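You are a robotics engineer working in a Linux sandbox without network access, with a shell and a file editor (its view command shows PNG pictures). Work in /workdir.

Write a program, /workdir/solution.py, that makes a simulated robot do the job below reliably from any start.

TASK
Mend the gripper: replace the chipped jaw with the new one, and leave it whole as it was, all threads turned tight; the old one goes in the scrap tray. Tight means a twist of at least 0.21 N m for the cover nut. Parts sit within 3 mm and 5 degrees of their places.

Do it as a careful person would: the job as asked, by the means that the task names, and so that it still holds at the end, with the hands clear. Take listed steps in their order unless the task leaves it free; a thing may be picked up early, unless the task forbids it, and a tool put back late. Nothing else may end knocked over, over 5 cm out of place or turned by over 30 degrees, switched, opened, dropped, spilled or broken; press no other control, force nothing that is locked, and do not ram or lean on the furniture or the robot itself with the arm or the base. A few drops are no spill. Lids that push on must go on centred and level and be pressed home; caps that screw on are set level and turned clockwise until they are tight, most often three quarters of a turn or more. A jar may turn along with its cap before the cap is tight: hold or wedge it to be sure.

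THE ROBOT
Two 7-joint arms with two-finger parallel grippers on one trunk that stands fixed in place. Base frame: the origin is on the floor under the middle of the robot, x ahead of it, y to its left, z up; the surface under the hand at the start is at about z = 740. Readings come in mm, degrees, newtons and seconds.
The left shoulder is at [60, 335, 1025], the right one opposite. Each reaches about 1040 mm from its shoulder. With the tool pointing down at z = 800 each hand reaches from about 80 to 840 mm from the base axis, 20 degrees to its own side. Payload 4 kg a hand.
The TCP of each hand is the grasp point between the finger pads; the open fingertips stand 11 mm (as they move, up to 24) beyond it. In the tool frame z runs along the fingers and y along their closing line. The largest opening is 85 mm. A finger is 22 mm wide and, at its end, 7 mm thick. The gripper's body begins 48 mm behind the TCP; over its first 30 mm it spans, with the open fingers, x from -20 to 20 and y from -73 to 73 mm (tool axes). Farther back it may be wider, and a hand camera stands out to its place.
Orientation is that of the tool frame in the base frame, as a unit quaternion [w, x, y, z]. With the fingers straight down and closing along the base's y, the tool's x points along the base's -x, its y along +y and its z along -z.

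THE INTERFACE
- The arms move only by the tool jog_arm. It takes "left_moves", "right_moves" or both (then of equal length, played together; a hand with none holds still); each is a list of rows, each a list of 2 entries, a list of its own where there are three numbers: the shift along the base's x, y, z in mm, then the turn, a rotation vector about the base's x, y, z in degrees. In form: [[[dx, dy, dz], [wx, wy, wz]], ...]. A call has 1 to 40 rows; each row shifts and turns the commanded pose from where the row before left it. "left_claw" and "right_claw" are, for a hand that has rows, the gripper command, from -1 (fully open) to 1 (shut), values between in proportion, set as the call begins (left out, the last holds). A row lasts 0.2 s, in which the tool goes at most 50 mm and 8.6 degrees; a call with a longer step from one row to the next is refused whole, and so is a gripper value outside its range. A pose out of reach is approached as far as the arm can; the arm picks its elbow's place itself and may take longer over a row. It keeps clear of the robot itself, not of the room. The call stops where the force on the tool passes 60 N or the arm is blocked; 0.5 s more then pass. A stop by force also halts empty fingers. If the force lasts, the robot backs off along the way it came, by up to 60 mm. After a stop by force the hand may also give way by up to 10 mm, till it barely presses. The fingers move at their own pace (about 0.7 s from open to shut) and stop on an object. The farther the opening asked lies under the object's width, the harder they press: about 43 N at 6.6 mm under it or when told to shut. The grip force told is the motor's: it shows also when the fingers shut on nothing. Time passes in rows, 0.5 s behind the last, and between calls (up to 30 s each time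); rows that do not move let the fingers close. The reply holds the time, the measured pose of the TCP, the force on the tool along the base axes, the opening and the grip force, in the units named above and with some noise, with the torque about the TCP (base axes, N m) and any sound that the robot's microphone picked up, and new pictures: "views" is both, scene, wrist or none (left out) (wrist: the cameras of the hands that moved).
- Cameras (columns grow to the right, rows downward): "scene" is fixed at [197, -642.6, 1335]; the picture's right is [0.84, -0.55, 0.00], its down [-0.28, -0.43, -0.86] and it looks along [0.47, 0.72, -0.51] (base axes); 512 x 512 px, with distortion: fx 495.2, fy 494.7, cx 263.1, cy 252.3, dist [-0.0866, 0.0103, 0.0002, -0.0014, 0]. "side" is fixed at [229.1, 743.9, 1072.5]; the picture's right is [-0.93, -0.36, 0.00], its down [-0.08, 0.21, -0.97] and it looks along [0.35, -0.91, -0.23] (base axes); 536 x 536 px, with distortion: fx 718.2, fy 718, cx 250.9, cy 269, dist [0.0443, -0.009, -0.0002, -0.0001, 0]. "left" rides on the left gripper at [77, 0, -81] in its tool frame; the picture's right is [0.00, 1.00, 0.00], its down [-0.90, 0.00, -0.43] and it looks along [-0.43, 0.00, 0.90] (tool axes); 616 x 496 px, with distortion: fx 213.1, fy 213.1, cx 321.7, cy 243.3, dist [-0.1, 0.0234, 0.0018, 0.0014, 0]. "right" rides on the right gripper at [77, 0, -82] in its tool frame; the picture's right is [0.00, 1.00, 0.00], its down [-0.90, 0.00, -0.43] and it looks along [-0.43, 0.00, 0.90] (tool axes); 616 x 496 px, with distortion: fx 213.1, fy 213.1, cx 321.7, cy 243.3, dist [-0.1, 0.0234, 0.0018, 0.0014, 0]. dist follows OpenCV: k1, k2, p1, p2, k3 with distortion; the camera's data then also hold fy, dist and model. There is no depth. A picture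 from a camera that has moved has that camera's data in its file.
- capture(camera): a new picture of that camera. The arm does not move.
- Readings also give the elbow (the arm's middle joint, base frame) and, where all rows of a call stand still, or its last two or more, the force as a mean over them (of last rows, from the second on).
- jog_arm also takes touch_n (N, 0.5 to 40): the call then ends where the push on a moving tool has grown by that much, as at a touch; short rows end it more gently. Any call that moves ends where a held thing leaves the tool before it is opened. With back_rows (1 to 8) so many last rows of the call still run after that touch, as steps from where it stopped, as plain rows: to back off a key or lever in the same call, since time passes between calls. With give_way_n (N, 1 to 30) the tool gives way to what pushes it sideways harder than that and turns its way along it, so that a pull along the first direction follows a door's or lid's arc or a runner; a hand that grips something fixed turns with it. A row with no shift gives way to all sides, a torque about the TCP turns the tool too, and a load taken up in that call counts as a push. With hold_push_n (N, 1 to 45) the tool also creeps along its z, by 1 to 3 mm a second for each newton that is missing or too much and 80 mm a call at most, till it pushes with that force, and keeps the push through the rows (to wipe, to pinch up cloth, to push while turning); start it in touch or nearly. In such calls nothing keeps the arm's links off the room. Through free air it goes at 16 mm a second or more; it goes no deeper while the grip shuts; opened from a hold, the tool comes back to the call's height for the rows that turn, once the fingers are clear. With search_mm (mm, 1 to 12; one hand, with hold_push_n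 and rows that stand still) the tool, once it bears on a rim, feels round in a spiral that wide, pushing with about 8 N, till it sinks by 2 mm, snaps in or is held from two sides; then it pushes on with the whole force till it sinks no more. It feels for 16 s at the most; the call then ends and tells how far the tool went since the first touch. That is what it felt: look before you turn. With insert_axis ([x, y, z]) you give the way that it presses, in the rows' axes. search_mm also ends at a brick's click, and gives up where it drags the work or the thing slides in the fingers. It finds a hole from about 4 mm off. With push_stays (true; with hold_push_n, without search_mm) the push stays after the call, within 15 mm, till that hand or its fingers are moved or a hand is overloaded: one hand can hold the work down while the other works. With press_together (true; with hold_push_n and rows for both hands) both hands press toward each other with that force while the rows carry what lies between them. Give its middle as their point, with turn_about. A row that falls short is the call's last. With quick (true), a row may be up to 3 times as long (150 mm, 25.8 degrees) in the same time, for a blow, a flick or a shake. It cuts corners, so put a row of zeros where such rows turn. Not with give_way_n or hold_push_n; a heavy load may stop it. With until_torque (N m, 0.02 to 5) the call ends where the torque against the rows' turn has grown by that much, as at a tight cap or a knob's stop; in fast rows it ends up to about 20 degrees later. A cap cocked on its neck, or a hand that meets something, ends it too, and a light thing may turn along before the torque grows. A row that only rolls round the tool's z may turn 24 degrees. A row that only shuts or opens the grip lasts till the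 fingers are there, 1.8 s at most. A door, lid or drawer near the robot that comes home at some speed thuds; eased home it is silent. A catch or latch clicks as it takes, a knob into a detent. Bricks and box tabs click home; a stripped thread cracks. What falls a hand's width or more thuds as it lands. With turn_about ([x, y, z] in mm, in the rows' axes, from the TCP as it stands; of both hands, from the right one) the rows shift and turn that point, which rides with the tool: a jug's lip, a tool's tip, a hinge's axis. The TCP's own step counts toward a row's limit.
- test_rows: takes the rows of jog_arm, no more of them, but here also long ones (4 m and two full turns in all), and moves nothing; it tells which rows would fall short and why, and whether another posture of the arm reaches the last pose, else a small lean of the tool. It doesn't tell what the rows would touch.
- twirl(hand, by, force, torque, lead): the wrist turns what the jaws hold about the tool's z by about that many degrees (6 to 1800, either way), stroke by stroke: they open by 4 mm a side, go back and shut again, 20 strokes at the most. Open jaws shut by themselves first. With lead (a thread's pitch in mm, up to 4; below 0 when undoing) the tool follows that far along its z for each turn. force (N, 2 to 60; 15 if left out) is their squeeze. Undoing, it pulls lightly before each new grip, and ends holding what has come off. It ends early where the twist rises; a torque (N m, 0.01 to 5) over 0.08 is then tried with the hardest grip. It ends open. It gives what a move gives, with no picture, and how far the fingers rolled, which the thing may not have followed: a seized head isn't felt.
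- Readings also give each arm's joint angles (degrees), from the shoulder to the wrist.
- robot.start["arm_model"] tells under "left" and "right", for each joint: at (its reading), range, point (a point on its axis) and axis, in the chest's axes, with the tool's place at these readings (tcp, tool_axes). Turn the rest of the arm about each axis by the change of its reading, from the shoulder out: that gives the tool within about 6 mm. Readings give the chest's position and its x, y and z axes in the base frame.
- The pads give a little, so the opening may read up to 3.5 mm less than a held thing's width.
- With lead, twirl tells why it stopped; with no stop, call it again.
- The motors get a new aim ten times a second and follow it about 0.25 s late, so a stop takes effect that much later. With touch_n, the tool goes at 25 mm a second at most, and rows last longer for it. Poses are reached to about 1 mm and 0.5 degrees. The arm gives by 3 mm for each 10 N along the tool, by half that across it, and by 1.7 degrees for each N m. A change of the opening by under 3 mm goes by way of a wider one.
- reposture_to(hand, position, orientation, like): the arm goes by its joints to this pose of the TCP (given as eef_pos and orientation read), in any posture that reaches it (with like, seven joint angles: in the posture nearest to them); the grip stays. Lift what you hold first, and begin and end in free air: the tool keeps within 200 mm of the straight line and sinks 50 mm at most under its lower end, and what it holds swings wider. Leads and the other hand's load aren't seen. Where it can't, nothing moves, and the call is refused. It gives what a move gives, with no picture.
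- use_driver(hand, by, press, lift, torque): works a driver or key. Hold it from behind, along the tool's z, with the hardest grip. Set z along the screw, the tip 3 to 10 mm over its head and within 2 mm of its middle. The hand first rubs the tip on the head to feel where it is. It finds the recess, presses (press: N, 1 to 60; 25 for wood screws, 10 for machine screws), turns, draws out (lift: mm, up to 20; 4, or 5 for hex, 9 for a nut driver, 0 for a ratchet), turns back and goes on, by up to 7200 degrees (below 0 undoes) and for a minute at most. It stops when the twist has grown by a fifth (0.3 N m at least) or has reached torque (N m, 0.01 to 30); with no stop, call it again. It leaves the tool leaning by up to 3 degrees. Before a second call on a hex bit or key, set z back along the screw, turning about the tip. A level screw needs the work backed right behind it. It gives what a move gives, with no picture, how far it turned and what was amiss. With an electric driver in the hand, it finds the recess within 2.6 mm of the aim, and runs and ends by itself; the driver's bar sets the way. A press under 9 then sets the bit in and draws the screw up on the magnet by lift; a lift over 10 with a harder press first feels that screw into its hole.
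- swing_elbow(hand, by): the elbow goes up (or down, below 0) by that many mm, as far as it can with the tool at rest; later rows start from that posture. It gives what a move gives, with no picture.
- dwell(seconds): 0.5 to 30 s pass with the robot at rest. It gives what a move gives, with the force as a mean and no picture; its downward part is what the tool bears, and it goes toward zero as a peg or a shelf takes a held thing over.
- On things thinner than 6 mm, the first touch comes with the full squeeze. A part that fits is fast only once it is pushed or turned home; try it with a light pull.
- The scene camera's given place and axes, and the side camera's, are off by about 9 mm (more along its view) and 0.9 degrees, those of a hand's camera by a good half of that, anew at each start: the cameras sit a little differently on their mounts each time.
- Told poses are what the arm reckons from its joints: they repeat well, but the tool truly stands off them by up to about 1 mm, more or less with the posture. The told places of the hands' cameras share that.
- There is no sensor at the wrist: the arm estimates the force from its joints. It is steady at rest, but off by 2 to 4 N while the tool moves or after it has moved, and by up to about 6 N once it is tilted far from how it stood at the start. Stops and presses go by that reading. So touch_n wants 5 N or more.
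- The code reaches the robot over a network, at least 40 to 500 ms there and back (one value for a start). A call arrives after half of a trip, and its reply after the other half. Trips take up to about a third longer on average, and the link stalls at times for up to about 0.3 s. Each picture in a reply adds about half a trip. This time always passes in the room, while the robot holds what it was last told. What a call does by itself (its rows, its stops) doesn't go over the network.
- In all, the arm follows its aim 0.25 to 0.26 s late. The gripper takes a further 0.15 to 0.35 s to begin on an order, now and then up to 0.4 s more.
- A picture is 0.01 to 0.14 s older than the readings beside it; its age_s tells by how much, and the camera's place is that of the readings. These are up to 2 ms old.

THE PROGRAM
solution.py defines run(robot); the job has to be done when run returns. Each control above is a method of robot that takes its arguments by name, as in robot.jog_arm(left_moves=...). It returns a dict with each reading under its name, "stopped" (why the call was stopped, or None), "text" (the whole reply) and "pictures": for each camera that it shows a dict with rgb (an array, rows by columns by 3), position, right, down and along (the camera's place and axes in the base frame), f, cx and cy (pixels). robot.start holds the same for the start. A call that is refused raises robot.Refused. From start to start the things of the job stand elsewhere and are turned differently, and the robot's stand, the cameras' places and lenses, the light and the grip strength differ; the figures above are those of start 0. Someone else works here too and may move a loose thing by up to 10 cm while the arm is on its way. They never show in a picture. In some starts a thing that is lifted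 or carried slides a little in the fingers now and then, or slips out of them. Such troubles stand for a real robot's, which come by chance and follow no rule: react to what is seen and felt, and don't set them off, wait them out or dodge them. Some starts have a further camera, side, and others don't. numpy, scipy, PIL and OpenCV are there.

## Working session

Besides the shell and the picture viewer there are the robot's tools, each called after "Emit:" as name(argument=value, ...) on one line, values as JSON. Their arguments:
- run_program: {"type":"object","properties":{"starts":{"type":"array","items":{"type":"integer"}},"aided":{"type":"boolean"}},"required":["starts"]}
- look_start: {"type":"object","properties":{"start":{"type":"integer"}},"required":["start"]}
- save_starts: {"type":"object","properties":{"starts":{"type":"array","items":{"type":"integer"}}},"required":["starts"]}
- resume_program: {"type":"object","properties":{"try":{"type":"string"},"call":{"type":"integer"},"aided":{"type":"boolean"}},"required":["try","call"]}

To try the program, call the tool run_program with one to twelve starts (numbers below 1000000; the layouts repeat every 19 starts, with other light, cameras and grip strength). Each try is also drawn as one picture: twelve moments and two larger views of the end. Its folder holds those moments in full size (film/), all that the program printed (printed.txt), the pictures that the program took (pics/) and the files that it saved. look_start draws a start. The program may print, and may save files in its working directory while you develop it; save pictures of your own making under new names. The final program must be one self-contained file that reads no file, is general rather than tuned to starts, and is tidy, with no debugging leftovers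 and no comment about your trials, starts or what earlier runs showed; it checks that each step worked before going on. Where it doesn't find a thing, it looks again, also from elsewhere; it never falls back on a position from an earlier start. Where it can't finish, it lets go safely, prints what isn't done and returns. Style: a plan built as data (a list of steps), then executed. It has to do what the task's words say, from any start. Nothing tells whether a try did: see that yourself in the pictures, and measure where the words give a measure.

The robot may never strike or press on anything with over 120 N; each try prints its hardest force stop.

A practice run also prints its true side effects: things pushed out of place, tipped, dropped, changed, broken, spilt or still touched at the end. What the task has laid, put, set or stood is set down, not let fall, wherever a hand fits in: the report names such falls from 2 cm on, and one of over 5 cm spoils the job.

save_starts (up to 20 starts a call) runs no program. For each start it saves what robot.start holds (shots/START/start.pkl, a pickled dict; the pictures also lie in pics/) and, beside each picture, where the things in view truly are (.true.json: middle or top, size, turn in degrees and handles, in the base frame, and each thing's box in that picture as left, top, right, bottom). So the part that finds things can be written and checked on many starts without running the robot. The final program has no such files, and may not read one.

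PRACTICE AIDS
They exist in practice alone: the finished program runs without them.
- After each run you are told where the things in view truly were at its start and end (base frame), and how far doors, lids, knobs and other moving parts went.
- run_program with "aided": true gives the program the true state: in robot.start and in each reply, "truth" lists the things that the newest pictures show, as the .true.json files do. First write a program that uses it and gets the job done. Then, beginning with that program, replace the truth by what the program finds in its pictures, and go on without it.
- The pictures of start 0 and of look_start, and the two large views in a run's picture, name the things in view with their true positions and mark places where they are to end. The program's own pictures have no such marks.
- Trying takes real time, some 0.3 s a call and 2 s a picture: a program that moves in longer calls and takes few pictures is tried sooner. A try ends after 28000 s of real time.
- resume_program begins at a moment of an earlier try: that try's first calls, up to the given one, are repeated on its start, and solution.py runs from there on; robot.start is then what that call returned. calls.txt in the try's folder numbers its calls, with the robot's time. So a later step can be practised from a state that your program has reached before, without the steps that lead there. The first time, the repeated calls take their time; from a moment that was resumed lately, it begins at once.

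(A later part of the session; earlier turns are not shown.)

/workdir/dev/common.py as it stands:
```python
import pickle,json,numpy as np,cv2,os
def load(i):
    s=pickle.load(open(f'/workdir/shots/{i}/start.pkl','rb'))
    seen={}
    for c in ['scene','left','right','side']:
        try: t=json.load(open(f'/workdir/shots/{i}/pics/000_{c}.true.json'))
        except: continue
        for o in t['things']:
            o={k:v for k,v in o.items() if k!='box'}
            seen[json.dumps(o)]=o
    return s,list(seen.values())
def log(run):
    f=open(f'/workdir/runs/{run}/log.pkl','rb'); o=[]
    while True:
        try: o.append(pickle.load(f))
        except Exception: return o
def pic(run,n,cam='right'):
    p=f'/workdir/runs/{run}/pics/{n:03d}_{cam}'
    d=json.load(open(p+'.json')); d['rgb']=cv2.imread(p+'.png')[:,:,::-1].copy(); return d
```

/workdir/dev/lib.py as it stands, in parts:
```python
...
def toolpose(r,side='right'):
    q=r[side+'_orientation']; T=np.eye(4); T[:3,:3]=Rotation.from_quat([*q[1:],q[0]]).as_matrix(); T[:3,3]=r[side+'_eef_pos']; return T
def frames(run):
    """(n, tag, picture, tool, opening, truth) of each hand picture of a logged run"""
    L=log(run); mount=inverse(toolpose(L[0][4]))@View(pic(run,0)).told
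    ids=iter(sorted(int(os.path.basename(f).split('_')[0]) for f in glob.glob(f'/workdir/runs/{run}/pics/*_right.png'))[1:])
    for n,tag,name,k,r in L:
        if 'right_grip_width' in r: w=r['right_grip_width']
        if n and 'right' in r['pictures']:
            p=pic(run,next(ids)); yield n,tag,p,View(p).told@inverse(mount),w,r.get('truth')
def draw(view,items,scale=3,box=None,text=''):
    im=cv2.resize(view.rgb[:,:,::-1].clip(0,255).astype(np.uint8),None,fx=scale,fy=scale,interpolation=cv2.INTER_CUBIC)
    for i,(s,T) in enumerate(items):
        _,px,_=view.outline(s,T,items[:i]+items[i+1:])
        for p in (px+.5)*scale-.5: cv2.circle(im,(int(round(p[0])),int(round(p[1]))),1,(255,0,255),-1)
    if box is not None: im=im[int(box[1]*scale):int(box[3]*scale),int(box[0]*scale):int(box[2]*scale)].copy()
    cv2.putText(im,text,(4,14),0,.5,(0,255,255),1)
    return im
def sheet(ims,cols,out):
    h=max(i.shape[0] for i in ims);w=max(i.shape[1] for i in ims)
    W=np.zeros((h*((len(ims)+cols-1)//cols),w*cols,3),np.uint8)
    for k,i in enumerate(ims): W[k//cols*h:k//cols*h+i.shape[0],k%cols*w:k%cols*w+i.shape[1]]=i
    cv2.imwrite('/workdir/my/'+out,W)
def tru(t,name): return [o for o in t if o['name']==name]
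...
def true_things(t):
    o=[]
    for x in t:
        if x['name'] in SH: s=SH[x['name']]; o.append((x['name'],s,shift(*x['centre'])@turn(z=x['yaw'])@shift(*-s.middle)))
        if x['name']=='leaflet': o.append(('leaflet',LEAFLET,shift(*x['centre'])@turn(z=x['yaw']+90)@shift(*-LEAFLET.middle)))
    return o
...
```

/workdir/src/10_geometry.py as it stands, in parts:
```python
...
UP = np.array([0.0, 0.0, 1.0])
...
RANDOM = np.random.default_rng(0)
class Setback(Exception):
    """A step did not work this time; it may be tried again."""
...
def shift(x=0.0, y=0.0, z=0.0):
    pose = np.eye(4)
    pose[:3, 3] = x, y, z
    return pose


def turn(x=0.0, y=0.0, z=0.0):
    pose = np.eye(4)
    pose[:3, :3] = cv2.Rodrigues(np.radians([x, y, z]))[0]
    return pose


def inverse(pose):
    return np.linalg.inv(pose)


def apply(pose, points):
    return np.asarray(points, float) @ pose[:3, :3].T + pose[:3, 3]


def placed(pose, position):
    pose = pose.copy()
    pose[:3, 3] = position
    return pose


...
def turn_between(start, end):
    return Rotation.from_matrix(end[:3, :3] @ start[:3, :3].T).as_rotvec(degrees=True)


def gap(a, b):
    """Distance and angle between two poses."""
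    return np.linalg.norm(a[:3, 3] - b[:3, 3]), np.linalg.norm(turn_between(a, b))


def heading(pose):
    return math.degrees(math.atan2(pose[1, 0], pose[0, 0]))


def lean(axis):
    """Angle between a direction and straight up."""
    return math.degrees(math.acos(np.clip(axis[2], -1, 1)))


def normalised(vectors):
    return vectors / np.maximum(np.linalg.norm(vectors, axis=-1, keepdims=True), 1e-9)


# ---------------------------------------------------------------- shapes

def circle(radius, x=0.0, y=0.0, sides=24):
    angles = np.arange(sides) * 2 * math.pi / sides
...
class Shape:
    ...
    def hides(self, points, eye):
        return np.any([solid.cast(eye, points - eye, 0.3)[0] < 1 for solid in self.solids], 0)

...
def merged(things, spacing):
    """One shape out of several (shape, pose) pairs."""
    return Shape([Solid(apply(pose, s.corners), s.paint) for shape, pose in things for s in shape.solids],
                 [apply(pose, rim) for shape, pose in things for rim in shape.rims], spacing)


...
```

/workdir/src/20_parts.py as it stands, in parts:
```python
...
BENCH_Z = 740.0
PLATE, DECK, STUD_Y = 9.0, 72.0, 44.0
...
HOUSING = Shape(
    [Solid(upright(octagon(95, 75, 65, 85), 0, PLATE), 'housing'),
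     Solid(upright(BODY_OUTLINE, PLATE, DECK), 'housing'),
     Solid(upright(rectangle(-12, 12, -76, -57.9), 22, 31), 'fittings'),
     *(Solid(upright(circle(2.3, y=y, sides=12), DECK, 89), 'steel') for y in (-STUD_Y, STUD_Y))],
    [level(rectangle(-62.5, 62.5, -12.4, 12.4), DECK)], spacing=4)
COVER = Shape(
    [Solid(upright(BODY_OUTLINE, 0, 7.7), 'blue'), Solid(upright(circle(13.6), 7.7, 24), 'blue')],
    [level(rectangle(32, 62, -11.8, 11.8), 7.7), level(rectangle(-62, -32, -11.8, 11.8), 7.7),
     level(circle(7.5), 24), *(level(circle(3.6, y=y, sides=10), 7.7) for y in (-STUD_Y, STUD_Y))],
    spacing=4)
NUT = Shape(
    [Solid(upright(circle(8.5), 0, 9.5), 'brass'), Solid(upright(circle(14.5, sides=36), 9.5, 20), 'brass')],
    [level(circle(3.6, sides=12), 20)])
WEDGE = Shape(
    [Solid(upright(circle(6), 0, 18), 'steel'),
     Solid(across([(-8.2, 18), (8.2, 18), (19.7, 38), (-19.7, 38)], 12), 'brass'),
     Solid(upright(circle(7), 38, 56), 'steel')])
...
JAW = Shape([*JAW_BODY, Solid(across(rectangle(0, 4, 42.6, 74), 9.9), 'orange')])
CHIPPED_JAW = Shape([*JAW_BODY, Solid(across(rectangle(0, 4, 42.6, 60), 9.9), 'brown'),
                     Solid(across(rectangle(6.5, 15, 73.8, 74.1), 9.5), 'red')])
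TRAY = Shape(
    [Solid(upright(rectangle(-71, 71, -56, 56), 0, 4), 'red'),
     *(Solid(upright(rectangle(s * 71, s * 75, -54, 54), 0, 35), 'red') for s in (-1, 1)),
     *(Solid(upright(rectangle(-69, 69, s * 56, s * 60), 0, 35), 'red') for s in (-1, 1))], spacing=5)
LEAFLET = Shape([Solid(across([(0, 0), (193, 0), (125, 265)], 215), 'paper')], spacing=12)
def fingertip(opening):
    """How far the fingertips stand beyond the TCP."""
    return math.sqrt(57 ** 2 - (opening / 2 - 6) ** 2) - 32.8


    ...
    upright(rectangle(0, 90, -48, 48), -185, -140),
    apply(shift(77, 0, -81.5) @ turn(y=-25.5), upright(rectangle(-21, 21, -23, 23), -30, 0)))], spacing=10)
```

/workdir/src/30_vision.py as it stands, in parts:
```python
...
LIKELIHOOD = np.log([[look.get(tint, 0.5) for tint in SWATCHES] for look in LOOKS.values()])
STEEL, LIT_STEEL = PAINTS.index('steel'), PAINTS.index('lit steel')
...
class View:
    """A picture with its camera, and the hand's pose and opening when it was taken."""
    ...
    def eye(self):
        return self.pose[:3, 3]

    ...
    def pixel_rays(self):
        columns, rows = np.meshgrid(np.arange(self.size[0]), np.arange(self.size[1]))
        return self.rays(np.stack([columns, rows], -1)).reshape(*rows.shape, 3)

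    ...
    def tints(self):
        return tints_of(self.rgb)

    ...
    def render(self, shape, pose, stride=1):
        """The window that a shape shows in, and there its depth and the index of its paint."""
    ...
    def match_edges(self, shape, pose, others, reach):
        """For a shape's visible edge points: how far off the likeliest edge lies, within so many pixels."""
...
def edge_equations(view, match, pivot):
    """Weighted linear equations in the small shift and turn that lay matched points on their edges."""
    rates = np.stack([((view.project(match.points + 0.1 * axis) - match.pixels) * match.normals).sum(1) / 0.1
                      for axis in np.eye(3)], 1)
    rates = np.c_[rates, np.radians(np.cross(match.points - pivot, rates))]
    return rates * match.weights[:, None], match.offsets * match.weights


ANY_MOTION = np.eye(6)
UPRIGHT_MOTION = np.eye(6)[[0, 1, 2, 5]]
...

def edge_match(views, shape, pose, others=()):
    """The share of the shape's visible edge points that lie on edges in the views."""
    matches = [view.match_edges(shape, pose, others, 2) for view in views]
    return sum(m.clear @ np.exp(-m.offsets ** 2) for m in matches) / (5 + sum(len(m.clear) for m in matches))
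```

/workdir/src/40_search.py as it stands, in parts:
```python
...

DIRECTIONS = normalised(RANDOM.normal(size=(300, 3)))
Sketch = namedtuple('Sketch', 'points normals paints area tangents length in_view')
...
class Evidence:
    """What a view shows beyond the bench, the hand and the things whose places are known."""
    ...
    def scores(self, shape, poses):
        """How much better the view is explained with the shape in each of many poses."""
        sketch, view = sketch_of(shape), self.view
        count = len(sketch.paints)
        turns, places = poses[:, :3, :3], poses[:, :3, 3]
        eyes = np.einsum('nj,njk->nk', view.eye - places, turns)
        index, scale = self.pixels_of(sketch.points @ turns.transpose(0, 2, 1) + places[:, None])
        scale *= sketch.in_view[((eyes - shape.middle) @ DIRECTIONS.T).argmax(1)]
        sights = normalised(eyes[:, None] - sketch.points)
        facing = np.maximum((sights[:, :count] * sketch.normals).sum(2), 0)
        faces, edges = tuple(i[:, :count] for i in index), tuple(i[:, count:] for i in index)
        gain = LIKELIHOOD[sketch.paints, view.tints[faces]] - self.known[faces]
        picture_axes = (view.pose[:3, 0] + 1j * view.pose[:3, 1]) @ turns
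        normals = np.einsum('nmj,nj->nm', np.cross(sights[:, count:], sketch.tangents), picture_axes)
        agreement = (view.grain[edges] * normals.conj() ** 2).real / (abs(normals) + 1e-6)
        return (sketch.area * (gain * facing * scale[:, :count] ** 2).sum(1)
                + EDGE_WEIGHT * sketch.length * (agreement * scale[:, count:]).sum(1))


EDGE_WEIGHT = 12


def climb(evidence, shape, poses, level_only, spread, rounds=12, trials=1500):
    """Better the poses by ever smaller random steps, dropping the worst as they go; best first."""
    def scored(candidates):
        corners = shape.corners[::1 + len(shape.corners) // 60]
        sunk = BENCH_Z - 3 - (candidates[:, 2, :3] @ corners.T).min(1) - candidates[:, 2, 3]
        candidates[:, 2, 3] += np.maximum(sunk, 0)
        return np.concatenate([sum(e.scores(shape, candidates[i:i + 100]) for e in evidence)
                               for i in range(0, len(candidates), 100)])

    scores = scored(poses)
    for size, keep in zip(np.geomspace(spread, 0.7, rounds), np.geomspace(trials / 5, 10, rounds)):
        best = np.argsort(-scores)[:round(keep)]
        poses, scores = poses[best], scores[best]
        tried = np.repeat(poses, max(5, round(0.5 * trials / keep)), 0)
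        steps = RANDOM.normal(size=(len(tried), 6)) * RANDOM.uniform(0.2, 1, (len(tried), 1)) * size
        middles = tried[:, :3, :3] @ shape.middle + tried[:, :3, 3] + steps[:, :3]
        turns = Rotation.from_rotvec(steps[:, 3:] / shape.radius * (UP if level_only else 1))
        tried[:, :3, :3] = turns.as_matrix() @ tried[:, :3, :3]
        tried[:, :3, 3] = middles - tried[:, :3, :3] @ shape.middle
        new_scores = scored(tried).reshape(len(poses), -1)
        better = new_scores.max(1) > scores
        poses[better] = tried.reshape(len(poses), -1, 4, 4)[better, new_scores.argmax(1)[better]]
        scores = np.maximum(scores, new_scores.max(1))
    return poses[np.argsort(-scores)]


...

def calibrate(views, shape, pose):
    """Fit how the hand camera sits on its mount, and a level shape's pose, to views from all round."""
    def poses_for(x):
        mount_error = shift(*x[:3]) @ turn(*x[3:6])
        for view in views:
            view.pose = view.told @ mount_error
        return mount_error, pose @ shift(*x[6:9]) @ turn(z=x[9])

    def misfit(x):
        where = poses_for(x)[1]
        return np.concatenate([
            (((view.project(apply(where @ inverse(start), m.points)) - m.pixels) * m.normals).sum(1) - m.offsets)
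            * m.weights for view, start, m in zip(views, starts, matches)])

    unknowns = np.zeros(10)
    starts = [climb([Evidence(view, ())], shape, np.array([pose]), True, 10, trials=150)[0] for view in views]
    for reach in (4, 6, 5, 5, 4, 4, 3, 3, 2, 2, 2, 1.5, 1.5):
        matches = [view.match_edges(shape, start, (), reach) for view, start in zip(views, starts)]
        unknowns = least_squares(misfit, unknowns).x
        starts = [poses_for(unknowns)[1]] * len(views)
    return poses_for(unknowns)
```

```bash
cd /workdir/dev; python - <<'E'
from lib import *
for i in range(19):
    s,t=load(i); print(i,s['right_eef_pos'],s['right_joint angles'],s['left_eef_pos'],s['left_joint angles'])
m=s['arm_model']['right']; print(m)
for s in (1,5,7,8,12,17):
    e=np.array([r['right_elbow'] for *_,r in log(f'008_start{s}') if 'right_elbow' in r]); print(s,e.min(0),e.max(0))
for s in (7,1):
  for n,tag,name,k,r in log(f'008_start{s}')[:34]:
    if 'right_elbow' in r: print(n,r['right_eef_pos'],round(heading(toolpose(r))-180),r['right_joint angles'],r['right_elbow'],[l[:150] for l in r['text'].split('\n') if 'reach' in l and n])
E
```

```text
0 [462.7, -285.9, 1102.6] [-39.6, 27.5, -74.4, 80.3, 26.5, 91.4, 147.8] [527.1, 133.6, 1029.0] [2.4, 32.5, -36.6, 71.7, 18.9, 81.7, 142.7]
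1 [465.6, -280.4, 1088.1] [-40.2, 34.9, -84.9, 82.0, 34.8, 93.6, 139.0] [512.2, 180.9, 1048.4] [-4.5, 27.7, -37.4, 75.5, 16.5, 82.2, 148.1]
2 [489.9, -315.2, 1023.2] [-38.7, 31.6, -65.9, 87.8, 29.1, 79.5, 150.7] [508.1, 190.9, 1027.8] [-3.1, 26.4, -31.9, 79.9, 13.8, 77.7, 151.0]
3 [431.4, -158.7, 1062.2] [-7.6, 19.2, -45.1, 86.3, 13.7, 80.3, 141.9] [485.5, 244.3, 1059.0] [-18.0, 22.7, -43.6, 82.3, 15.6, 81.2, 154.1]
4 [500.0, -214.5, 1049.8] [-18.1, 29.3, -54.3, 79.4, 23.6, 83.1, 144.5] [427.0, 170.6, 1120.2] [0.9, 14.0, -29.9, 78.8, 6.9, 89.1, 149.8]
5 [469.6, -273.5, 1066.1] [-38.3, 33.7, -79.6, 84.5, 33.1, 88.9, 139.9] [455.2, 68.7, 1076.6] [22.0, 23.7, -18.3, 72.1, 7.3, 85.4, 140.5]
6 [489.2, -237.6, 1057.6] [-25.9, 29.6, -62.6, 81.4, 26.1, 84.4, 144.0] [421.6, 180.9, 1105.3] [4.8, 12.0, -22.3, 83.0, 4.5, 85.9, 153.2]
7 [499.3, -379.8, 1024.8] [29.9, 25.1, 55.0, 88.1, -20.8, 77.6, -153.0] [538.3, 74.1, 1029.6] [13.7, 36.1, -29.1, 63.0, 16.8, 84.6, 140.5]
8 [407.1, -214.2, 1112.1] [-35.0, 19.6, -74.3, 85.3, 18.9, 89.2, 141.3] [421.7, 182.5, 1100.8] [-0.8, 12.7, -29.2, 83.7, 6.2, 85.2, 151.8]
9 [452.9, -301.1, 1072.1] [-46.1, 33.4, -85.3, 87.2, 33.4, 89.5, 141.5] [452.2, 87.1, 1079.9] [18.6, 22.1, -20.3, 74.2, 7.6, 85.1, 141.8]
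10 [464.0, -283.3, 1044.3] [-40.3, 32.2, -76.7, 89.0, 31.4, 83.8, 142.1] [439.6, 135.9, 1076.6] [0.3, 19.8, -38.4, 81.2, 12.3, 83.1, 141.4]
11 [462.2, -287.3, 1072.3] [-42.0, 33.3, -82.2, 85.3, 33.0, 89.6, 141.0] [453.5, 76.8, 1056.0] [18.8, 23.6, -21.6, 76.5, 8.5, 81.4, 140.1]
12 [493.1, -228.6, 1059.3] [-23.4, 29.8, -61.0, 79.8, 25.9, 85.2, 143.6] [436.9, 142.9, 1064.1] [5.3, 17.8, -28.9, 84.2, 8.6, 80.2, 145.4]
13 [505.4, -199.3, 1032.0] [-12.1, 28.9, -46.3, 80.2, 20.8, 79.7, 145.7] [494.2, 226.4, 1033.6] [-12.0, 24.2, -38.2, 83.7, 15.0, 77.3, 153.0]
14 [441.4, -316.8, 1094.2] [-50.3, 30.7, -86.2, 85.5, 30.6, 92.0, 145.8] [447.7, 104.4, 1044.1] [9.0, 22.8, -31.5, 81.9, 11.9, 78.7, 139.2]
15 [501.5, -209.4, 1016.9] [-18.3, 31.8, -55.7, 83.3, 26.4, 78.7, 141.5] [420.9, 184.9, 1080.0] [-1.0, 12.8, -28.8, 87.4, 6.2, 81.4, 151.8]
16 [478.1, -258.0, 1049.6] [-29.4, 26.9, -60.7, 85.2, 23.5, 81.6, 147.9] [503.4, 205.8, 1031.0] [-22.0, 36.6, -68.0, 80.9, 33.8, 84.6, 135.2]
17 [495.1, -225.9, 1045.5] [-23.9, 31.6, -63.1, 81.4, 28.2, 83.7, 141.2] [503.5, 204.6, 1024.2] [-14.0, 29.3, -48.2, 81.9, 21.8, 78.5, 145.2]
18 [394.5, -236.4, 1121.1] [-45.0, 23.2, -88.1, 86.4, 23.2, 92.5, 138.1] [436.7, 143.5, 1045.2] [3.1, 18.8, -32.1, 87.1, 10.1, 77.0, 144.0]
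{'at': [-44.96, 23.16, -88.11, 86.42, 23.16, 92.45, 138.06], 'range': [[-175.0, 175.0], [-126.0, 126.0], [-175.0, 175.0], [2.0, 145.0], [-175.0, 175.0], [-117.0, 117.0], [-175.0, 175.0]], 'point': [[60.0, -330.0, -128.4], [56.2, -333.8, 0.0], [110.3, -396.8, 193.4], [164.8, -451.0, 389.3], [315.8, -307.6, 401.1], [394.5, -236.8, 405.8], [394.5, -236.5, 238.4]], 'axis': [[0.0, 0.0, 1.0], [0.7066, 0.7077, 0.0], [-0.2784, 0.2779, -0.9194], [-0.6269, 0.6726, 0.3931], [-0.7436, -0.6672, -0.0444], [-0.6678, 0.7443, 0.0002], [-0.0011, -0.0012, 1.0]], 'slides': [False, False, False, False, False, False, False], 'tcp': [394.7, -236.3, 96.3], 'tool_axes': [[-1.0, 0.0007, -0.0011], [0.0007, 1.0, 0.0012], [0.0011, 0.0012, -1.0]]}
1 [ 231.8 -491.  1192. ] [ 435.1   -4.2 1398.1]
5 [ 231.9 -514.  1159.9] [ 458.   -90.  1378.2]
7 [ 134.1 -534.1 1105.9] [ 419.   -22.9 1431.9]
8 [ 164.9 -426.  1200. ] [ 440.     4.9 1423. ]
12 [ 193.9 -469.  1146. ] [ 455.1  -31.1 1424.1]
17 [ 224.1 -429.1 1184.1] [ 440.    12.7 1412. ]
0 [499.3, -379.8, 1024.8] 0 [29.9, 25.1, 55.0, 88.1, -20.8, 77.6, -153.0] [222.9, -246.1, 1403.9] []
1 [499.4, -379.6, 1024.8] 0 [29.9, 25.1, 55.0, 88.1, -20.8, 77.6, -153.0] [222.9, -246.1, 1403.9] ['left hand out of reach, approached as far as the arm can: row 12 (row 12: joint 6, 7 at its end (1 is at the shoulder); short by 14.0 mm and 1.0 degre']
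2 [480.0, -201.0, 1049.6] 0 [57.7, 26.0, 63.1, 85.3, -23.2, 82.8, -174.0] [169.0, -174.9, 1401.1] []
4 [547.5, -199.6, 909.9] -360 [62.5, 36.3, 66.2, 109.7, -49.0, 41.7, -152.8] [185.8, -109.0, 1360.0] []
6 [587.7, -199.6, 905.5] 0 [43.6, 48.6, 59.0, 79.0, -41.6, 75.5, -163.1] [296.9, -116.0, 1299.0] []
8 [588.5, -205.7, 908.0] -31 [43.6, 78.1, 109.8, 77.1, -84.5, 116.9, -175.5] [369.0, -55.0, 1105.9] ['right hand out of reach, approached as far as the arm can: row 5 (row 5: joint 6, 7 at its end (1 is at the shoulder); short by 1.0 mm and 6.0 degrees']
10 [588.4, -205.8, 908.2] -31 [43.5, 78.0, 109.7, 77.1, -84.5, 117.0, -175.4] [369.1, -56.0, 1106.1] ['right hand out of reach, approached as far as the arm can: row 1 (row 1: joint 6, 7 at its end (1 is at the shoulder); short by 1.0 mm and 7.0 degrees']
12 [588.4, -205.8, 908.1] -31 [43.5, 78.0, 109.7, 77.1, -84.5, 117.0, -175.4] [369.1, -56.0, 1106.1] ['right hand out of reach, approached as far as the arm can: row 1 (row 1: joint 6, 7 at its end (1 is at the shoulder); short by 0.0 mm and 8.0 degrees']
14 [589.5, -202.3, 905.4] -270 [49.1, 60.4, 82.3, 79.3, -59.4, 88.7, -62.2] [309.9, -57.9, 1227.0] []
16 [589.6, -202.8, 905.3] -180 [45.5, 51.8, 66.2, 79.1, -47.2, 78.9, 20.7] [301.0, -98.0, 1280.0] []
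17 [589.5, -202.7, 929.7] -180 [45.4, 50.1, 66.8, 76.9, -45.3, 81.5, 19.2] [296.0, -104.2, 1289.9] []
18 [567.0, -201.3, 929.1] -135 [45.2, 43.7, 57.9, 82.0, -37.2, 74.6, 60.3] [274.0, -126.7, 1325.1] []
19 [544.7, -200.7, 929.6] -90 [43.3, 37.6, 48.4, 86.9, -29.4, 68.6, 99.7] [255.0, -157.1, 1354.9] []
20 [545.2, -200.9, 899.4] -90 [42.3, 39.5, 46.4, 89.2, -30.8, 64.6, 101.1] [265.9, -153.1, 1346.0] []
22 [544.9, -200.0, 848.1] -90 [41.2, 43.7, 44.2, 92.5, -34.5, 58.3, 103.7] [286.0, -142.0, 1325.9] []
23 [545.0, -200.1, 847.8] -250 [55.1, 64.5, 84.0, 93.1, -64.7, 83.1, -35.1] [288.1, -23.1, 1200.1] []
24 [545.1, -200.0, 848.2] -250 [55.1, 64.4, 83.9, 93.1, -64.6, 83.0, -34.9] [288.1, -22.9, 1201.1] []
25 [546.0, -199.8, 848.6] -250 [55.1, 64.4, 83.9, 93.1, -64.7, 82.9, -34.8] [288.1, -22.9, 1201.1] []
26 [546.2, -199.7, 849.4] -10 [-17.8, 54.2, -61.7, 90.1, 51.0, 67.0, 115.5] [378.9, -441.3, 1275.9] []
27 [546.2, -199.7, 849.4] -9 [-17.7, 54.2, -61.7, 90.0, 51.0, 67.1, 115.6] [378.9, -441.3, 1275.9] []
28 [545.2, -201.2, 849.6] -250 [51.0, 53.8, 67.6, 92.6, -52.2, 70.7, -42.8] [283.0, -69.1, 1268.9] []
29 [545.3, -201.3, 848.4] -250 [51.0, 53.8, 67.5, 92.6, -52.2, 70.6, -42.8] [282.9, -69.1, 1268.1] []
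30 [546.4, -200.9, 848.8] -250 [51.0, 53.8, 67.5, 92.6, -52.3, 70.4, -42.7] [282.9, -69.1, 1268.1] []
31 [545.0, -199.5, 849.9] -10 [-18.8, 56.1, -65.2, 90.0, 53.6, 69.3, 113.2] [384.9, -449.9, 1263.9] []
32 [544.8, -201.3, 851.0] -10 [-19.1, 56.0, -65.2, 90.1, 53.5, 69.4, 113.5] [383.0, -452.1, 1265.0] []
33 [545.1, -201.1, 851.0] -250 [51.3, 53.5, 67.7, 92.8, -52.1, 70.4, -43.2] [280.9, -69.0, 1270.1] []
0 [465.6, -280.4, 1088.1] 0 [-40.2, 34.9, -84.9, 82.0, 34.8, 93.6, 139.0] [231.8, -491.0, 1374.0] []
1 [465.7, -280.2, 1088.0] 0 [-40.3, 34.9, -84.9, 82.0, 34.7, 93.6, 139.0] [231.8, -491.0, 1374.0] ['left hand out of reach, approached as far as the arm can: row 9 (row 9: joint 6, 7 at its end (1 is at the shoulder); short by 14.0 mm and 2.0 degrees']
2 [479.9, -99.3, 1049.9] 0 [-6.7, 40.1, -71.6, 74.0, 37.7, 91.1, 120.9] [322.9, -371.0, 1350.9] []
4 [546.7, -99.6, 909.6] -360 [-5.2, 43.1, -60.5, 98.6, 63.3, 58.2, 101.0] [341.0, -364.1, 1336.1] []
6 [587.3, -99.2, 906.1] -360 [-2.5, 56.7, -62.3, 68.3, 48.4, 80.8, 126.3] [408.1, -354.0, 1261.2] []
8 [589.9, -117.7, 912.8] -90 [-11.9, 49.5, -52.2, 76.3, 26.4, 62.9, 53.2] [368.2, -403.0, 1302.0] []
10 [589.8, -97.4, 905.3] -90 [3.6, 50.2, -43.3, 67.7, 32.9, 74.1, 45.2] [380.0, -317.0, 1298.3] []
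12 [592.3, -99.6, 905.2] -180 [12.4, 45.2, -22.0, 68.2, 16.4, 69.4, -34.0] [351.0, -271.9, 1323.1] []
14 [590.2, -102.4, 905.5] -270 [23.2, 42.6, 0.1, 69.8, -0.1, 67.3, -113.2] [323.9, -222.8, 1335.0] []
16 [590.0, -102.2, 905.2] -180 [12.3, 44.9, -21.9, 68.9, 16.4, 69.1, -33.9] [350.0, -273.0, 1325.0] []
17 [589.9, -102.5, 929.9] -180 [12.4, 43.5, -22.0, 66.8, 15.8, 72.4, -33.4] [341.9, -273.9, 1331.9] []
18 [568.3, -101.1, 929.6] -135 [7.1, 43.2, -33.8, 71.6, 23.7, 71.8, 4.4] [344.1, -300.9, 1334.1] []
19 [546.0, -100.5, 929.8] -90 [1.7, 44.0, -45.4, 76.1, 31.3, 72.3, 41.8] [349.0, -329.1, 1331.0] []
20 [545.3, -99.5, 899.3] -90 [2.1, 45.8, -44.2, 78.8, 32.5, 68.2, 40.7] [358.0, -326.1, 1322.0] []
22 [544.9, -100.3, 848.9] -90 [2.8, 49.0, -41.7, 82.6, 34.9, 61.7, 38.6] [375.1, -322.0, 1303.9] []
23 [545.8, -99.7, 848.9] -250 [60.4, 60.1, 73.1, 85.2, -58.1, 77.7, -53.2] [250.0, -15.0, 1229.9] []
24 [545.8, -99.7, 848.8] -250 [60.4, 60.0, 73.0, 85.1, -58.0, 77.6, -53.2] [250.0, -15.0, 1229.9] []
25 [545.8, -99.7, 849.0] -250 [60.4, 60.0, 73.0, 85.1, -57.9, 77.6, -53.2] [250.0, -15.0, 1229.9] []
26 [545.8, -99.6, 849.7] -10 [-6.0, 60.1, -66.6, 81.9, 55.8, 74.1, 105.2] [418.9, -377.1, 1239.1] []
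27 [546.0, -99.6, 850.7] -10 [-6.0, 60.0, -66.5, 81.8, 55.6, 74.2, 105.3] [418.9, -377.0, 1240.0] []
28 [545.2, -99.6, 851.0] -250 [57.2, 54.0, 62.0, 84.9, -49.1, 70.8, -59.1] [254.0, -46.1, 1268.0] []
29 [545.5, -99.8, 849.6] -250 [57.0, 54.1, 61.7, 84.8, -49.0, 70.7, -58.9] [254.9, -46.2, 1266.9] []
30 [545.9, -99.7, 849.7] -250 [57.0, 54.1, 61.7, 84.8, -49.0, 70.6, -58.9] [254.9, -46.2, 1266.9] []
31 [545.7, -99.7, 850.4] -10 [-5.5, 59.2, -65.0, 81.9, 54.4, 73.2, 106.1] [416.1, -374.0, 1245.0] []
32 [546.0, -99.6, 851.7] -10 [-5.5, 59.1, -65.0, 81.8, 54.3, 73.3, 106.2] [414.9, -373.8, 1246.1] []
33 [545.7, -99.6, 851.5] -250 [58.3, 55.5, 65.4, 85.0, -51.8, 72.7, -56.9] [252.1, -36.9, 1258.0] []
```

```bash
cd /workdir
python - <<'E'
s=open('src/10_geometry.py').read()
s=s.replace('''def lean(axis):''','''def wrapped(angle):
    return (angle + 180) % 360 - 180


def lean(axis):''')
s=s.replace('''

# ---------------------------------------------------------------- shapes''','''

def swing(start, end):
    """The rotation vector of the shortest turn from one direction to another."""
    return normalised(np.cross(start, end)) * math.degrees(math.acos(np.clip(start @ end, -1, 1)))


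def about(pivot, rotation):
    return shift(*pivot) @ rotation @ shift(*-pivot)


DOWN = turn(y=180)


# ---------------------------------------------------------------- shapes''')
open('src/10_geometry.py','w').write(s)

s=open('src/30_vision.py').read()
a=s.index("ANY_MOTION ="); b=s.index("def edge_match")
s=s[:a]+'''def leeway(x=0.0, y=0.0, z=0.0, roll=0.0, pitch=0.0, yaw=0.0, axes=np.eye(4)):
    """By how much a pose may be off along and about some axes: rows of shift and turn in base axes."""
    return np.diag([x, y, z, roll, pitch, yaw]) @ np.kron(np.eye(2), axes[:3, :3].T)


def fit_pose(views, shape, pose, others, motions):
    """Refine a pose on the edges in the views, within a leeway."""
    total = np.zeros(6)
    for reach in (4, 3, 3, 2, 2, 1.5, 1.5):
        pivot = apply(pose, shape.middle)
        rates, offsets = map(np.concatenate, zip(*[
            edge_equations(view, view.match_edges(shape, pose, others, reach), pivot) for view in views]))
        rates = rates @ motions.T
        step = 1.2 * np.linalg.solve(rates.T @ rates + 2 * np.eye(6), rates.T @ offsets - 2 * total)
        total += step
        step = step @ motions
        pose = shift(*step[:3]) @ about(pivot, turn(*step[3:])) @ pose
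    return pose


'''+s[b:]
open('src/30_vision.py','w').write(s)

s=open('src/40_search.py').read()
s=s.replace('''        gain = LIKELIHOOD[sketch.paints, view.tints[faces]] - self.known[faces]
''','''        mirrored = 2 * facing[..., None] * sketch.normals - sights[:, :count]
        lit = (sketch.paints == STEEL) & (np.einsum('nmj,nj->nm', mirrored, turns[:, 2]) > 0.1)
        gain = LIKELIHOOD[np.where(lit, LIT_STEEL, sketch.paints), view.tints[faces]] - self.known[faces]
''')
s=s.replace("EDGE_WEIGHT = 12\n\n\n","").replace("DIRECTIONS = norm","EDGE_WEIGHT = 12\nDIRECTIONS = norm")
a=s.index("def climb"); b=s.index("def calibrate")
s=s[:a]+'''def likely_spots(evidence, thing, near, span):
    """A few places, best first, where the views show a thing's paints and no known thing explains them."""
    points = np.mgrid[280:900:7, -620:480:7, 10:140:14].reshape(3, -1).T + BENCH_Z * UP
    away = np.linalg.norm(points[:, :2] - near[:2], axis=1)
    points, away = points[away < span], away[away < span]
    votes, shows = map(np.array, zip(*[e.votes(thing.marks, points, thing.patch) for e in evidence]))
    votes = (np.sqrt(votes).sum(0) / (shows.sum(0) + 0.5)) ** 2 * (1 - 0.5 * away / span)
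    spots = []
    while len(spots) < 3 and votes.max() > 0.1:
        spots.append(points[votes.argmax()])
        votes[np.linalg.norm((points - spots[-1])[:, :2], axis=1) < thing.shape.radius + 15] = 0
    return spots


def climb(evidence, shape, poses, motions, trials=150):
    """Better the poses by ever smaller random steps, dropping the worst as they go; best first."""
    def scored(candidates):
        sunk = BENCH_Z - 3 - (candidates[:, 2, :3] @ shape.corners.T).min(1) - candidates[:, 2, 3]
        candidates[:, 2, 3] += np.maximum(sunk, 0)
        return np.concatenate([sum(e.scores(shape, candidates[i:i + 100]) for e in evidence)
                               for i in range(0, len(candidates), 100)])

    poses = np.array(poses)
    scores = scored(poses)
    for size, keep in zip(np.geomspace(1, 0.08, 12), np.geomspace(trials / 5, 10, 12)):
        best = np.argsort(-scores)[:round(keep)]
        poses, scores = poses[best], scores[best]
        tried = np.repeat(poses, max(5, round(0.5 * trials / len(poses))), 0)
        steps = RANDOM.normal(size=(len(tried), 6)) * RANDOM.uniform(0.2, 1, (len(tried), 1)) * size @ motions
        middles = tried[:, :3, :3] @ shape.middle + tried[:, :3, 3] + steps[:, :3]
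        tried[:, :3, :3] = Rotation.from_rotvec(steps[:, 3:], degrees=True).as_matrix() @ tried[:, :3, :3]
        tried[:, :3, 3] = middles - tried[:, :3, :3] @ shape.middle
        new_scores = scored(tried).reshape(len(poses), -1)
        better = new_scores.max(1) > scores
        poses[better] = tried.reshape(len(poses), -1, 4, 4)[better, new_scores.argmax(1)[better]]
        scores = np.maximum(scores, new_scores.max(1))
    return poses[np.argsort(-scores)]


def best_fit(evidence, shape, poses, others, motions):
    """Fit each of some poses to the edges, and give the one that then explains the views best."""
    poses = np.array([fit_pose([e.view for e in evidence], shape, pose, others, motions) for pose in poses])
    return poses[sum(e.scores(shape, poses) for e in evidence).argmax()]


def search_pose(evidence, shape, spot, others, standing):
    """The pose near a spot in which a shape explains the views best: standing on the bench, or any."""
    count, wide = (600 if standing else 4000), shape.radius / 4
    poses = np.tile(np.eye(4), (count, 1, 1))
    poses[:, :3, :3] = Rotation.from_quat(RANDOM.normal(size=(count, 4))).as_matrix()
    poses[:600, :3, :3] = Rotation.from_rotvec(np.outer(np.arange(600), UP)).as_matrix()
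    poses[:, :3, 3] = spot + RANDOM.normal(size=(count, 3)) * wide - poses[:, :3, :3] @ shape.middle
    if standing:
        poses[:, 2, 3] = BENCH_Z
    motions = leeway(wide, wide, 1, yaw=15) if standing else leeway(wide, wide, wide, 15, 15, 15)
    return best_fit(evidence, shape, climb(evidence, shape, poses, motions, 0.4 * count)[:6], others, motions)


def likeness(views, shape, pose, others):
    """How well a shape in a pose agrees with the views, in edges and in tints, from 0 to 1."""
    suits = [np.zeros(20)]
    for view in views:
        box, depth, paint = view.render(shape, pose)
        shown = np.isfinite(depth)
        points = view.eye + view.pixel_rays[box][shown] * depth[shown, None]
        hidden = np.zeros(len(points), bool)
        for other, where in [*others, *view.hand]:
            hidden |= other.hides(apply(inverse(where), points), apply(inverse(where), view.eye))
        suits.append(LIKELIHOOD[paint, view.tints[box]][shown][~hidden] > math.log(4.5))
    return edge_match(views, shape, pose, others) * np.concatenate(suits).mean() ** 2


'''+s[b:]
s=s.replace("climb([Evidence(view, ())], shape, np.array([pose]), True, 10, trials=150)[0]","climb([Evidence(view, ())], shape, [pose], leeway(10, 10, 10, yaw=5))[0]")
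open('src/40_search.py','w').write(s)

s=open('src/20_parts.py').read()
s+='''Grip = namedtuple('Grip', 'pose width cost')
Thing = namedtuple('Thing', 'shape marks patch seat turns grips lying', defaults=(None, (0,), (), ()))


def grips_on(point, width, bites, headings, tilts):
    """Tool poses in a part's frame: the pads on a point, the fingertips a bite beyond it."""
    return [Grip(shift(*point) @ turn(z=way) @ turn(y=tilt) @ DOWN @ shift(z=bite - fingertip(width)),
                 width, abs(tilt) / 20 + bites[0] - bite)
            for bite in bites for way in headings for tilt in sorted({*tilts, *(-t for t in tilts)})]


ALL_ROUND = range(0, 360, 30)
TILTS = (0, 8, 16, 25, 35, 45, 55, 70, 90, 110, 125, 135, 145)
ON_A_SIDE = (turn(x=90), turn(x=-90))
NUT_GRIPS = grips_on((0, 0, 15), 29, (7, 4), ALL_ROUND, TILTS)
COVER_GRIPS = grips_on((0, 0, 17), 28, (7, 5, 3), ALL_ROUND, TILTS[:5])
WEDGE_GRIPS = grips_on((0, 0, 50), 14, (9, 6, 3), ALL_ROUND, TILTS)
JAW_GRIPS = (grips_on((12, 0, 48), 20, (13, 8, 3), (0, 180), TILTS)
             + grips_on((11, 0, 46), 22, (6, 2), (90, 270), TILTS[4:]))

# Each thing's shape, the paints that give it away and how wide a patch of them is; for a part also its
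# seat in the gripper, the turns that leave it the same, the ways to hold it and how it can lie.
THINGS = {
    'housing': Thing(HOUSING, ['housing'], 60),
    'tray': Thing(TRAY, ['red'], 60),
    'leaflet': Thing(LEAFLET, ['paper'], 80),
    'first nut': Thing(NUT, ['brass'], 20, shift(0, -STUD_Y, 80), ALL_ROUND, NUT_GRIPS, [turn(y=90)]),
    'second nut': Thing(NUT, ['brass'], 20, shift(0, STUD_Y, 80), ALL_ROUND, NUT_GRIPS, [turn(y=90)]),
    'cover': Thing(COVER, ['blue'], 60, shift(z=DECK), (0, 180), COVER_GRIPS),
    'wedge': Thing(WEDGE, ['brass'], 20, shift(z=34), (0, 180), WEDGE_GRIPS, ON_A_SIDE),
    'good jaw': Thing(JAW, ['orange', 'lit steel'], 12, turn(z=180) @ shift(35, 0, 52), (0,), JAW_GRIPS, ON_A_SIDE),
    'new jaw': Thing(JAW, ['orange', 'lit steel'], 12, shift(35, 0, 52), (0,), JAW_GRIPS, ON_A_SIDE),
    'chipped jaw': Thing(CHIPPED_JAW, ['red', 'lit steel'], 12, shift(35, 0, 52), (0,), JAW_GRIPS, ON_A_SIDE),
}
AS_FOUND = {'housing': np.eye(4),
            **{name: thing.seat for name, thing in THINGS.items() if thing.grips and name != 'new jaw'}}
GRIPPER = Thing(merged([(THINGS[name].shape, seat) for name, seat in AS_FOUND.items()], 4), ['blue'], 60)


'''
s=s.replace("spacing=10)\n\nGrip","spacing=10)\n\nGrip")
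open('src/20_parts.py','w').write(s)
E
cat > src/50_arm.py <<'E'
# ---------------------------------------------------------------- the arm

UPPER_ARM, FOREARM, HAND_LENGTH = 421.0, 314.0, 310.0


class Arm:
    """One arm: its readings, the pose that it is commanded to, and its moves."""

    def __init__(self, robot, side):
        self.robot, self.side = robot, side
        self.mirror = 1 if side == 'right' else -1
        self.shoulder = np.array([60.0, -335.0 * self.mirror, 1025.0])
        self.mount_error = np.eye(4)
        self.readings = robot.start
        self.aim, self.moves_since_reset = self.pose, 1

    def reading(self, name):
        return self.readings[f'{self.side}_{name}']

    @property
    def pose(self):
        w, x, y, z = self.reading('orientation')
        return shift(*self.reading('eef_pos')) @ turn(*Rotation.from_quat([x, y, z, w]).as_rotvec(degrees=True))

    @property
    def opening(self):
        return self.reading('grip_width')

    def bearing(self, position):
        """The direction of a point from the shoulder."""
        return math.degrees(math.atan2(*(position - self.shoulder)[1::-1]))

    def angles(self, pose, near_spin=0.0):
        """The tool's tilt from straight down, and its spin from the middle of the wrist's range."""
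        tilt = swing(-UP, pose[:3, 2])
        spin = heading(turn(*-tilt) @ pose) - self.bearing(pose[:3, 3])
        return tilt, near_spin + wrapped(spin - near_spin)

    @property
    def spin(self):
        return self.angles(self.aim, self.mirror * self.reading('joint angles')[6])[1]

    def pointing(self, target, distance, spin, tilt=0.0):
        """The pose that points at a target from a distance, leaning back toward the shoulder."""
        return (shift(*target) @ turn(z=self.bearing(np.array(target))) @ turn(y=-tilt)
                @ shift(z=distance) @ turn(z=spin - 180) @ DOWN)

    def strain(self, poses):
        """How awkward each pose is with the elbow up; infinite if it is out of reach."""
        axes = poses[..., :3, 2]
        to_wrist = poses[..., :3, 3] - HAND_LENGTH * axes - self.shoulder
        span, along = np.linalg.norm(to_wrist, axis=-1), normalised(to_wrist)
        run = (FOREARM ** 2 - UPPER_ARM ** 2 + span[..., None] ** 2) / (2 * span[..., None])
        drop = np.sqrt(np.maximum(FOREARM ** 2 - run ** 2, 0))
        forearm = normalised(run * along - drop * normalised(UP - along * along[..., 2:]))
        bend, roll, tilt = np.degrees(np.arccos(np.clip([
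            (forearm * axes).sum(-1), (normalised(np.cross(axes, forearm)) * poses[..., :3, 1]).sum(-1),
            -axes[..., 2]], -1, 1)))
        possible = (span > 290) & (span < 722) & (bend > 15) & (bend < 112) & (roll < 155) & (tilt < 63)
        return np.where(possible, tilt / 10 + (roll / 110) ** 4 + np.maximum(span - 690, 0) / 8, np.inf)

    def path(self, goals, step, start=None):
        """Poses from the start through the goals, near enough for one row each, within the wrist's range."""
        pose, (tilt, spin) = (self.aim, self.angles(self.aim, self.spin)) if start is None else (start, self.angles(start))
        poses = []
        for goal in goals:
            here = np.r_[pose[:3, 3], tilt, spin + self.bearing(pose[:3, 3])]
            pose, (tilt, spin) = goal, self.angles(goal)
            change = np.r_[pose[:3, 3], tilt, spin + self.bearing(pose[:3, 3])] - here
            count = math.ceil(max(1, np.linalg.norm(change[:3]) / step, (np.linalg.norm(change[3:6]) + abs(change[6])) / 8))
            for at in here + np.outer(np.arange(1, count + 1) / count, change):
                poses.append(shift(*at[:3]) @ turn(*at[3:6]) @ turn(z=at[6] - 180) @ DOWN)
        return poses

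    def rows(self, poses):
        moves = [[(b - a)[:3, 3].tolist(), turn_between(a, b).tolist()] for a, b in zip([self.aim, *poses], poses)]
        return {f'{self.side}_moves': moves}

    def can_follow(self, goals):
        poses = self.path(goals, 45)
        poses = poses[::-math.ceil(len(poses) / 40)][::-1]
        try:
            return 'fall short' not in self.robot.test_rows(**self.rows(poses))['text']
        except self.robot.Refused:
            return False

    def jog(self, poses, opening=None, **options):
        """Run through the poses, a row each. Gives why the arm stopped, or None."""
        if opening is not None:
            options[f'{self.side}_claw'] = float(np.clip(1 - 2 * opening / 85, -1, 1))
        for first in range(0, len(poses), 40):
            part = poses[first:first + 40]
            self.readings = self.robot.jog_arm(**self.rows(part), **options)
            self.aim = part[-1]
            stop = self.readings['stopped'] or ('out of reach' if 'out of reach' in self.readings['text'] else None)
            if stop or 'hold_push_n' in options:
                self.aim, self.moves_since_reset = self.pose, 0
                return stop
        return None

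    def go(self, *goals, step=45, **options):
        """Move through free air, where the readings also tell how the commanded pose stands."""
        stop = self.jog([*self.path(goals, step), goals[-1]], **options)
        if stop:
            raise Setback(f'the arm stopped on its way ({stop})')
        self.moves_since_reset += 1
        share = 1 if gap(self.aim, self.pose)[0] > 2 else 1 / min(self.moves_since_reset, 5)
        self.aim = placed(turn(*share * turn_between(self.aim, self.pose)) @ self.aim,
                          (self.aim + share * (self.pose - self.aim))[:3, 3])

    def feel(self, goal, force, step=2.5):
        """Move toward a pose until a touch. Gives why the arm stopped, or None."""
        return self.jog(self.path([goal], step), touch_n=force)

    def roll(self, angle, rise=0.0, **options):
        """Turn about the tool's axis, clockwise seen from behind it."""
        count = max(1, math.ceil(abs(angle) / 22))
        return self.jog([self.aim @ shift(z=-rise * i / count) @ turn(z=angle * i / count)
                         for i in range(1, count + 1)], **options)

    def set_opening(self, opening):
        self.jog([self.aim], opening)

    def twirl(self, **options):
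        self.readings = self.robot.twirl(hand=self.side, **options)
        self.aim, self.moves_since_reset = self.pose, 0
        return self.readings['stopped'] or ''

    def look(self):
        picture = self.robot.capture(camera=self.side)['pictures'][self.side]
        return View(picture, self.mount_error, self.pose, self.opening)


E
cd dev; cat > t7.py <<'E'
from lib import *
import time
C=pickle.load(open('calib.pkl','rb')); ims=[]
class R: start=load(0)[0]
a=Arm(R,'right'); print(a.spin,a.strain(a.pose), a.strain(np.array([a.pointing((590,-50,820),30,s) for s in (-150,-90,0,90,150)])), a.angles(a.pointing((590,-50,820),30,70,20)))
for s in (1,5,7,8,12,17):
    E,U=C[s]; F=list(frames(f'008_start{s}'))
    V=[View(F[0][2],None,F[0][3],85),View(pic(f'008_start{s}',0),None,toolpose(log(f'008_start{s}')[0][4]),85)]
    T={n:p for n,_,p in true_things(log(f'008_start{s}')[0][4]['truth']+F[0][5])}; others=[]
    for name,th,tp in (('unit',GRIPPER,U),('tray',THINGS['tray'],T['scrap tray']),('leaflet',THINGS['leaflet'],T['leaflet']),('new',THINGS['new jaw'],T['new jaw'])):
        t0=time.time(); ev=[Evidence(v,others) for v in V]; res=[]
        for sp in likely_spots(ev,th,np.array([550,-100,0]),700):
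            P=search_pose(ev,th.shape,sp,others,True); res.append((likeness(V,th.shape,P,others),P))
        l,P=max(res,key=lambda r:r[0]); others.append((th.shape,P))
        print(s,name,np.array([r[0] for r in res]),(P-tp)[:3,3],round(wrapped(heading(P)-heading(tp)),1),round(time.time()-t0,1))
    ims.append(draw(V[0],others,1))
sheet(ims,3,'a.png')
E
python t7.py
```

```text
172.933818762146 inf [3.46 0.45 0.   0.45 3.46] (array([  9.47, -17.61,   0.  ]), 70.0)Traceback (most recent call last):
  File "/workdir/dev/t7.py", line 10, in <module>
    for name,th,tp in (('unit',GRIPPER,U),('tray',THINGS['tray'],T['scrap tray']),('leaflet',THINGS['leaflet'],T['leaflet']),('new',THINGS['new jaw'],T['new jaw'])):
                                                                                                               ~^^^^^^^^^^^
KeyError: 'leaflet'
```

```bash
cd /workdir/dev; sed -i "s/T\['leaflet'\]/T.get('leaflet',np.eye(4))/; s/true_things(log(f'008_start{s}')\[0\]\[4\]\['truth'\]+F\[0\]\[5\])/true_things(sum([f[5] for f in F[:12]],[]))/" t7.py; python t7.py
```

```text
172.933818762146 inf [3.46 0.45 0.   0.45 3.46] (array([  9.47, -17.61,   0.  ]), 70.0)
1 unit [0.49 0.07 0.51] [ 6.06 -3.03 -3.  ] 0.6 6.1
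1 tray [0.44 0.44 0.46] [ 5.23 -3.95 -1.45] 180.0 3.2
1 leaflet [0.49 0.42 0.45] [10.53 -7.54  0.56] 0.7 5.5
1 new [0.58 0.14 0.09] [ 7.42 -3.36 -1.84] -0.3 3.8
5 unit [0.56 0.55 0.57] [-7.52 -3.07  5.8 ] 0.5 5.2
5 tray [0.39 0.41 0.4 ] [-5.41  5.85 -0.11] -0.3 3.2
5 leaflet [0.59 0.25 0.26] [194.96 -30.44   0.19] -179.7 4.2
5 new [0.65 0.09 0.07] [-7.72 -1.38  2.27] 1.2 2.3
7 unit [0.31 0.07 0.29] [3.62 0.54 3.85] -0.2 4.4
7 tray [0.34 0.36 0.35] [12.4  13.49  1.47] -0.9 3.2
7 leaflet [0.11 0.14 0.35] [11.6  -4.17  1.9 ] 1.5 5.6
7 new [0.42 0.11 0.25] [-2.3   3.38  1.41] -1.0 2.7
8 unit [0.43 0.43 0.05] [-1.49  4.01  0.12] 1.0 4.9
8 tray [0.38 0.41 0.4 ] [-2.21  7.8  -0.06] -0.3 3.2
8 leaflet [0.5  0.57 0.22] [194.54  26.33   2.97] 179.8 3.8
8 new [0.57 0.03 0.13] [-0.75  2.48  0.27] 0.1 2.6
12 unit [0.42 0.06 0.36] [ 0.24 -1.35  5.22] 0.2 4.6
12 tray [0.4  0.4  0.41] [2.37 6.8  2.03] -0.9 3.3
12 leaflet [0.7  0.24 0.7 ] [205.22   5.42   0.23] -180.0 3.5
12 new [0.15 0.46 0.12] [ 3.78 -1.42  1.96] -0.6 2.2
17 unit [0.44 0.05 0.05] [-13.1   -2.88  -0.42] 0.1 4.4
17 tray [0.39 0.37 0.11] [-13.51  -4.26  -1.97] -0.0 3.1
17 leaflet [0.37 0.38 0.15] [-12.02 -13.8   -0.46] 0.4 3.9
17 new [0.57 0.03 0.  ] [-13.33  -4.96  -0.56] 0.2 2.8
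```

```bash
cd /workdir/dev; python - <<'E'
from lib import *
for i in range(19):
    s,t=load(i)
    u=np.array(tru(t,'gripper cover')[0]['centre']); j=np.array((tru(t,'new jaw')or[{'centre':[0,0,0]}])[0]['centre'])
    print(i,u,j,round(np.linalg.norm([u[0]+44-60,u[1]+335,858+310-1025])),round(np.hypot(j[0]-60,j[1]+335)),round(np.hypot(u[0]-40,u[1]+635)))
E
```

```text
0 [ 590. -100.  824.] [728. -86. 777.] 637 713 767
1 [ 590. -100.  824.] [ 468. -182.  777.] 637 436 767
2 [ 590. -100.  824.] [727. -76. 777.] 637 716 767
3 [590. -50. 824.] [ 621. -222.  777.] 657 572 803
4 [590. -50. 824.] [ 550. -406.  777.] 657 495 803
5 [ 690. -200.  824.] [585. -99. 777.] 702 576 782
6 [640. -50. 824.] [ 535. -290.  777.] 701 477 838
7 [ 590. -200.  824.] [ 379. -314.  777.] 607 320 701
8 [590. -50. 824.] [410. -67. 777.] 657 441 803
9 [ 590. -150.  824.] [ 625. -392.  777.] 620 568 733
10 [ 590. -100.  824.] [ 595. -343.  777.] 637 535 767
11 [ 640. -200.  824.] [ 577. -412.  777.] 654 523 741
12 [ 590. -100.  824.] [725. -26. 777.] 637 733 767
13 [590. -50. 824.] [ 489. -208.  777.] 657 447 803
14 [ 590. -200.  824.] [ 626. -405.  777.] 607 570 701
15 [640. -50. 824.] [ 643. -282.  777.] 701 585 838
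16 [590. -50. 824.] [ 533. -239.  777.] 657 483 803
17 [590. -50. 824.] [546.  93. 777.] 657 648 803
18 [ 590. -100.  824.] [ 426. -308.  777.] 637 367 767
```

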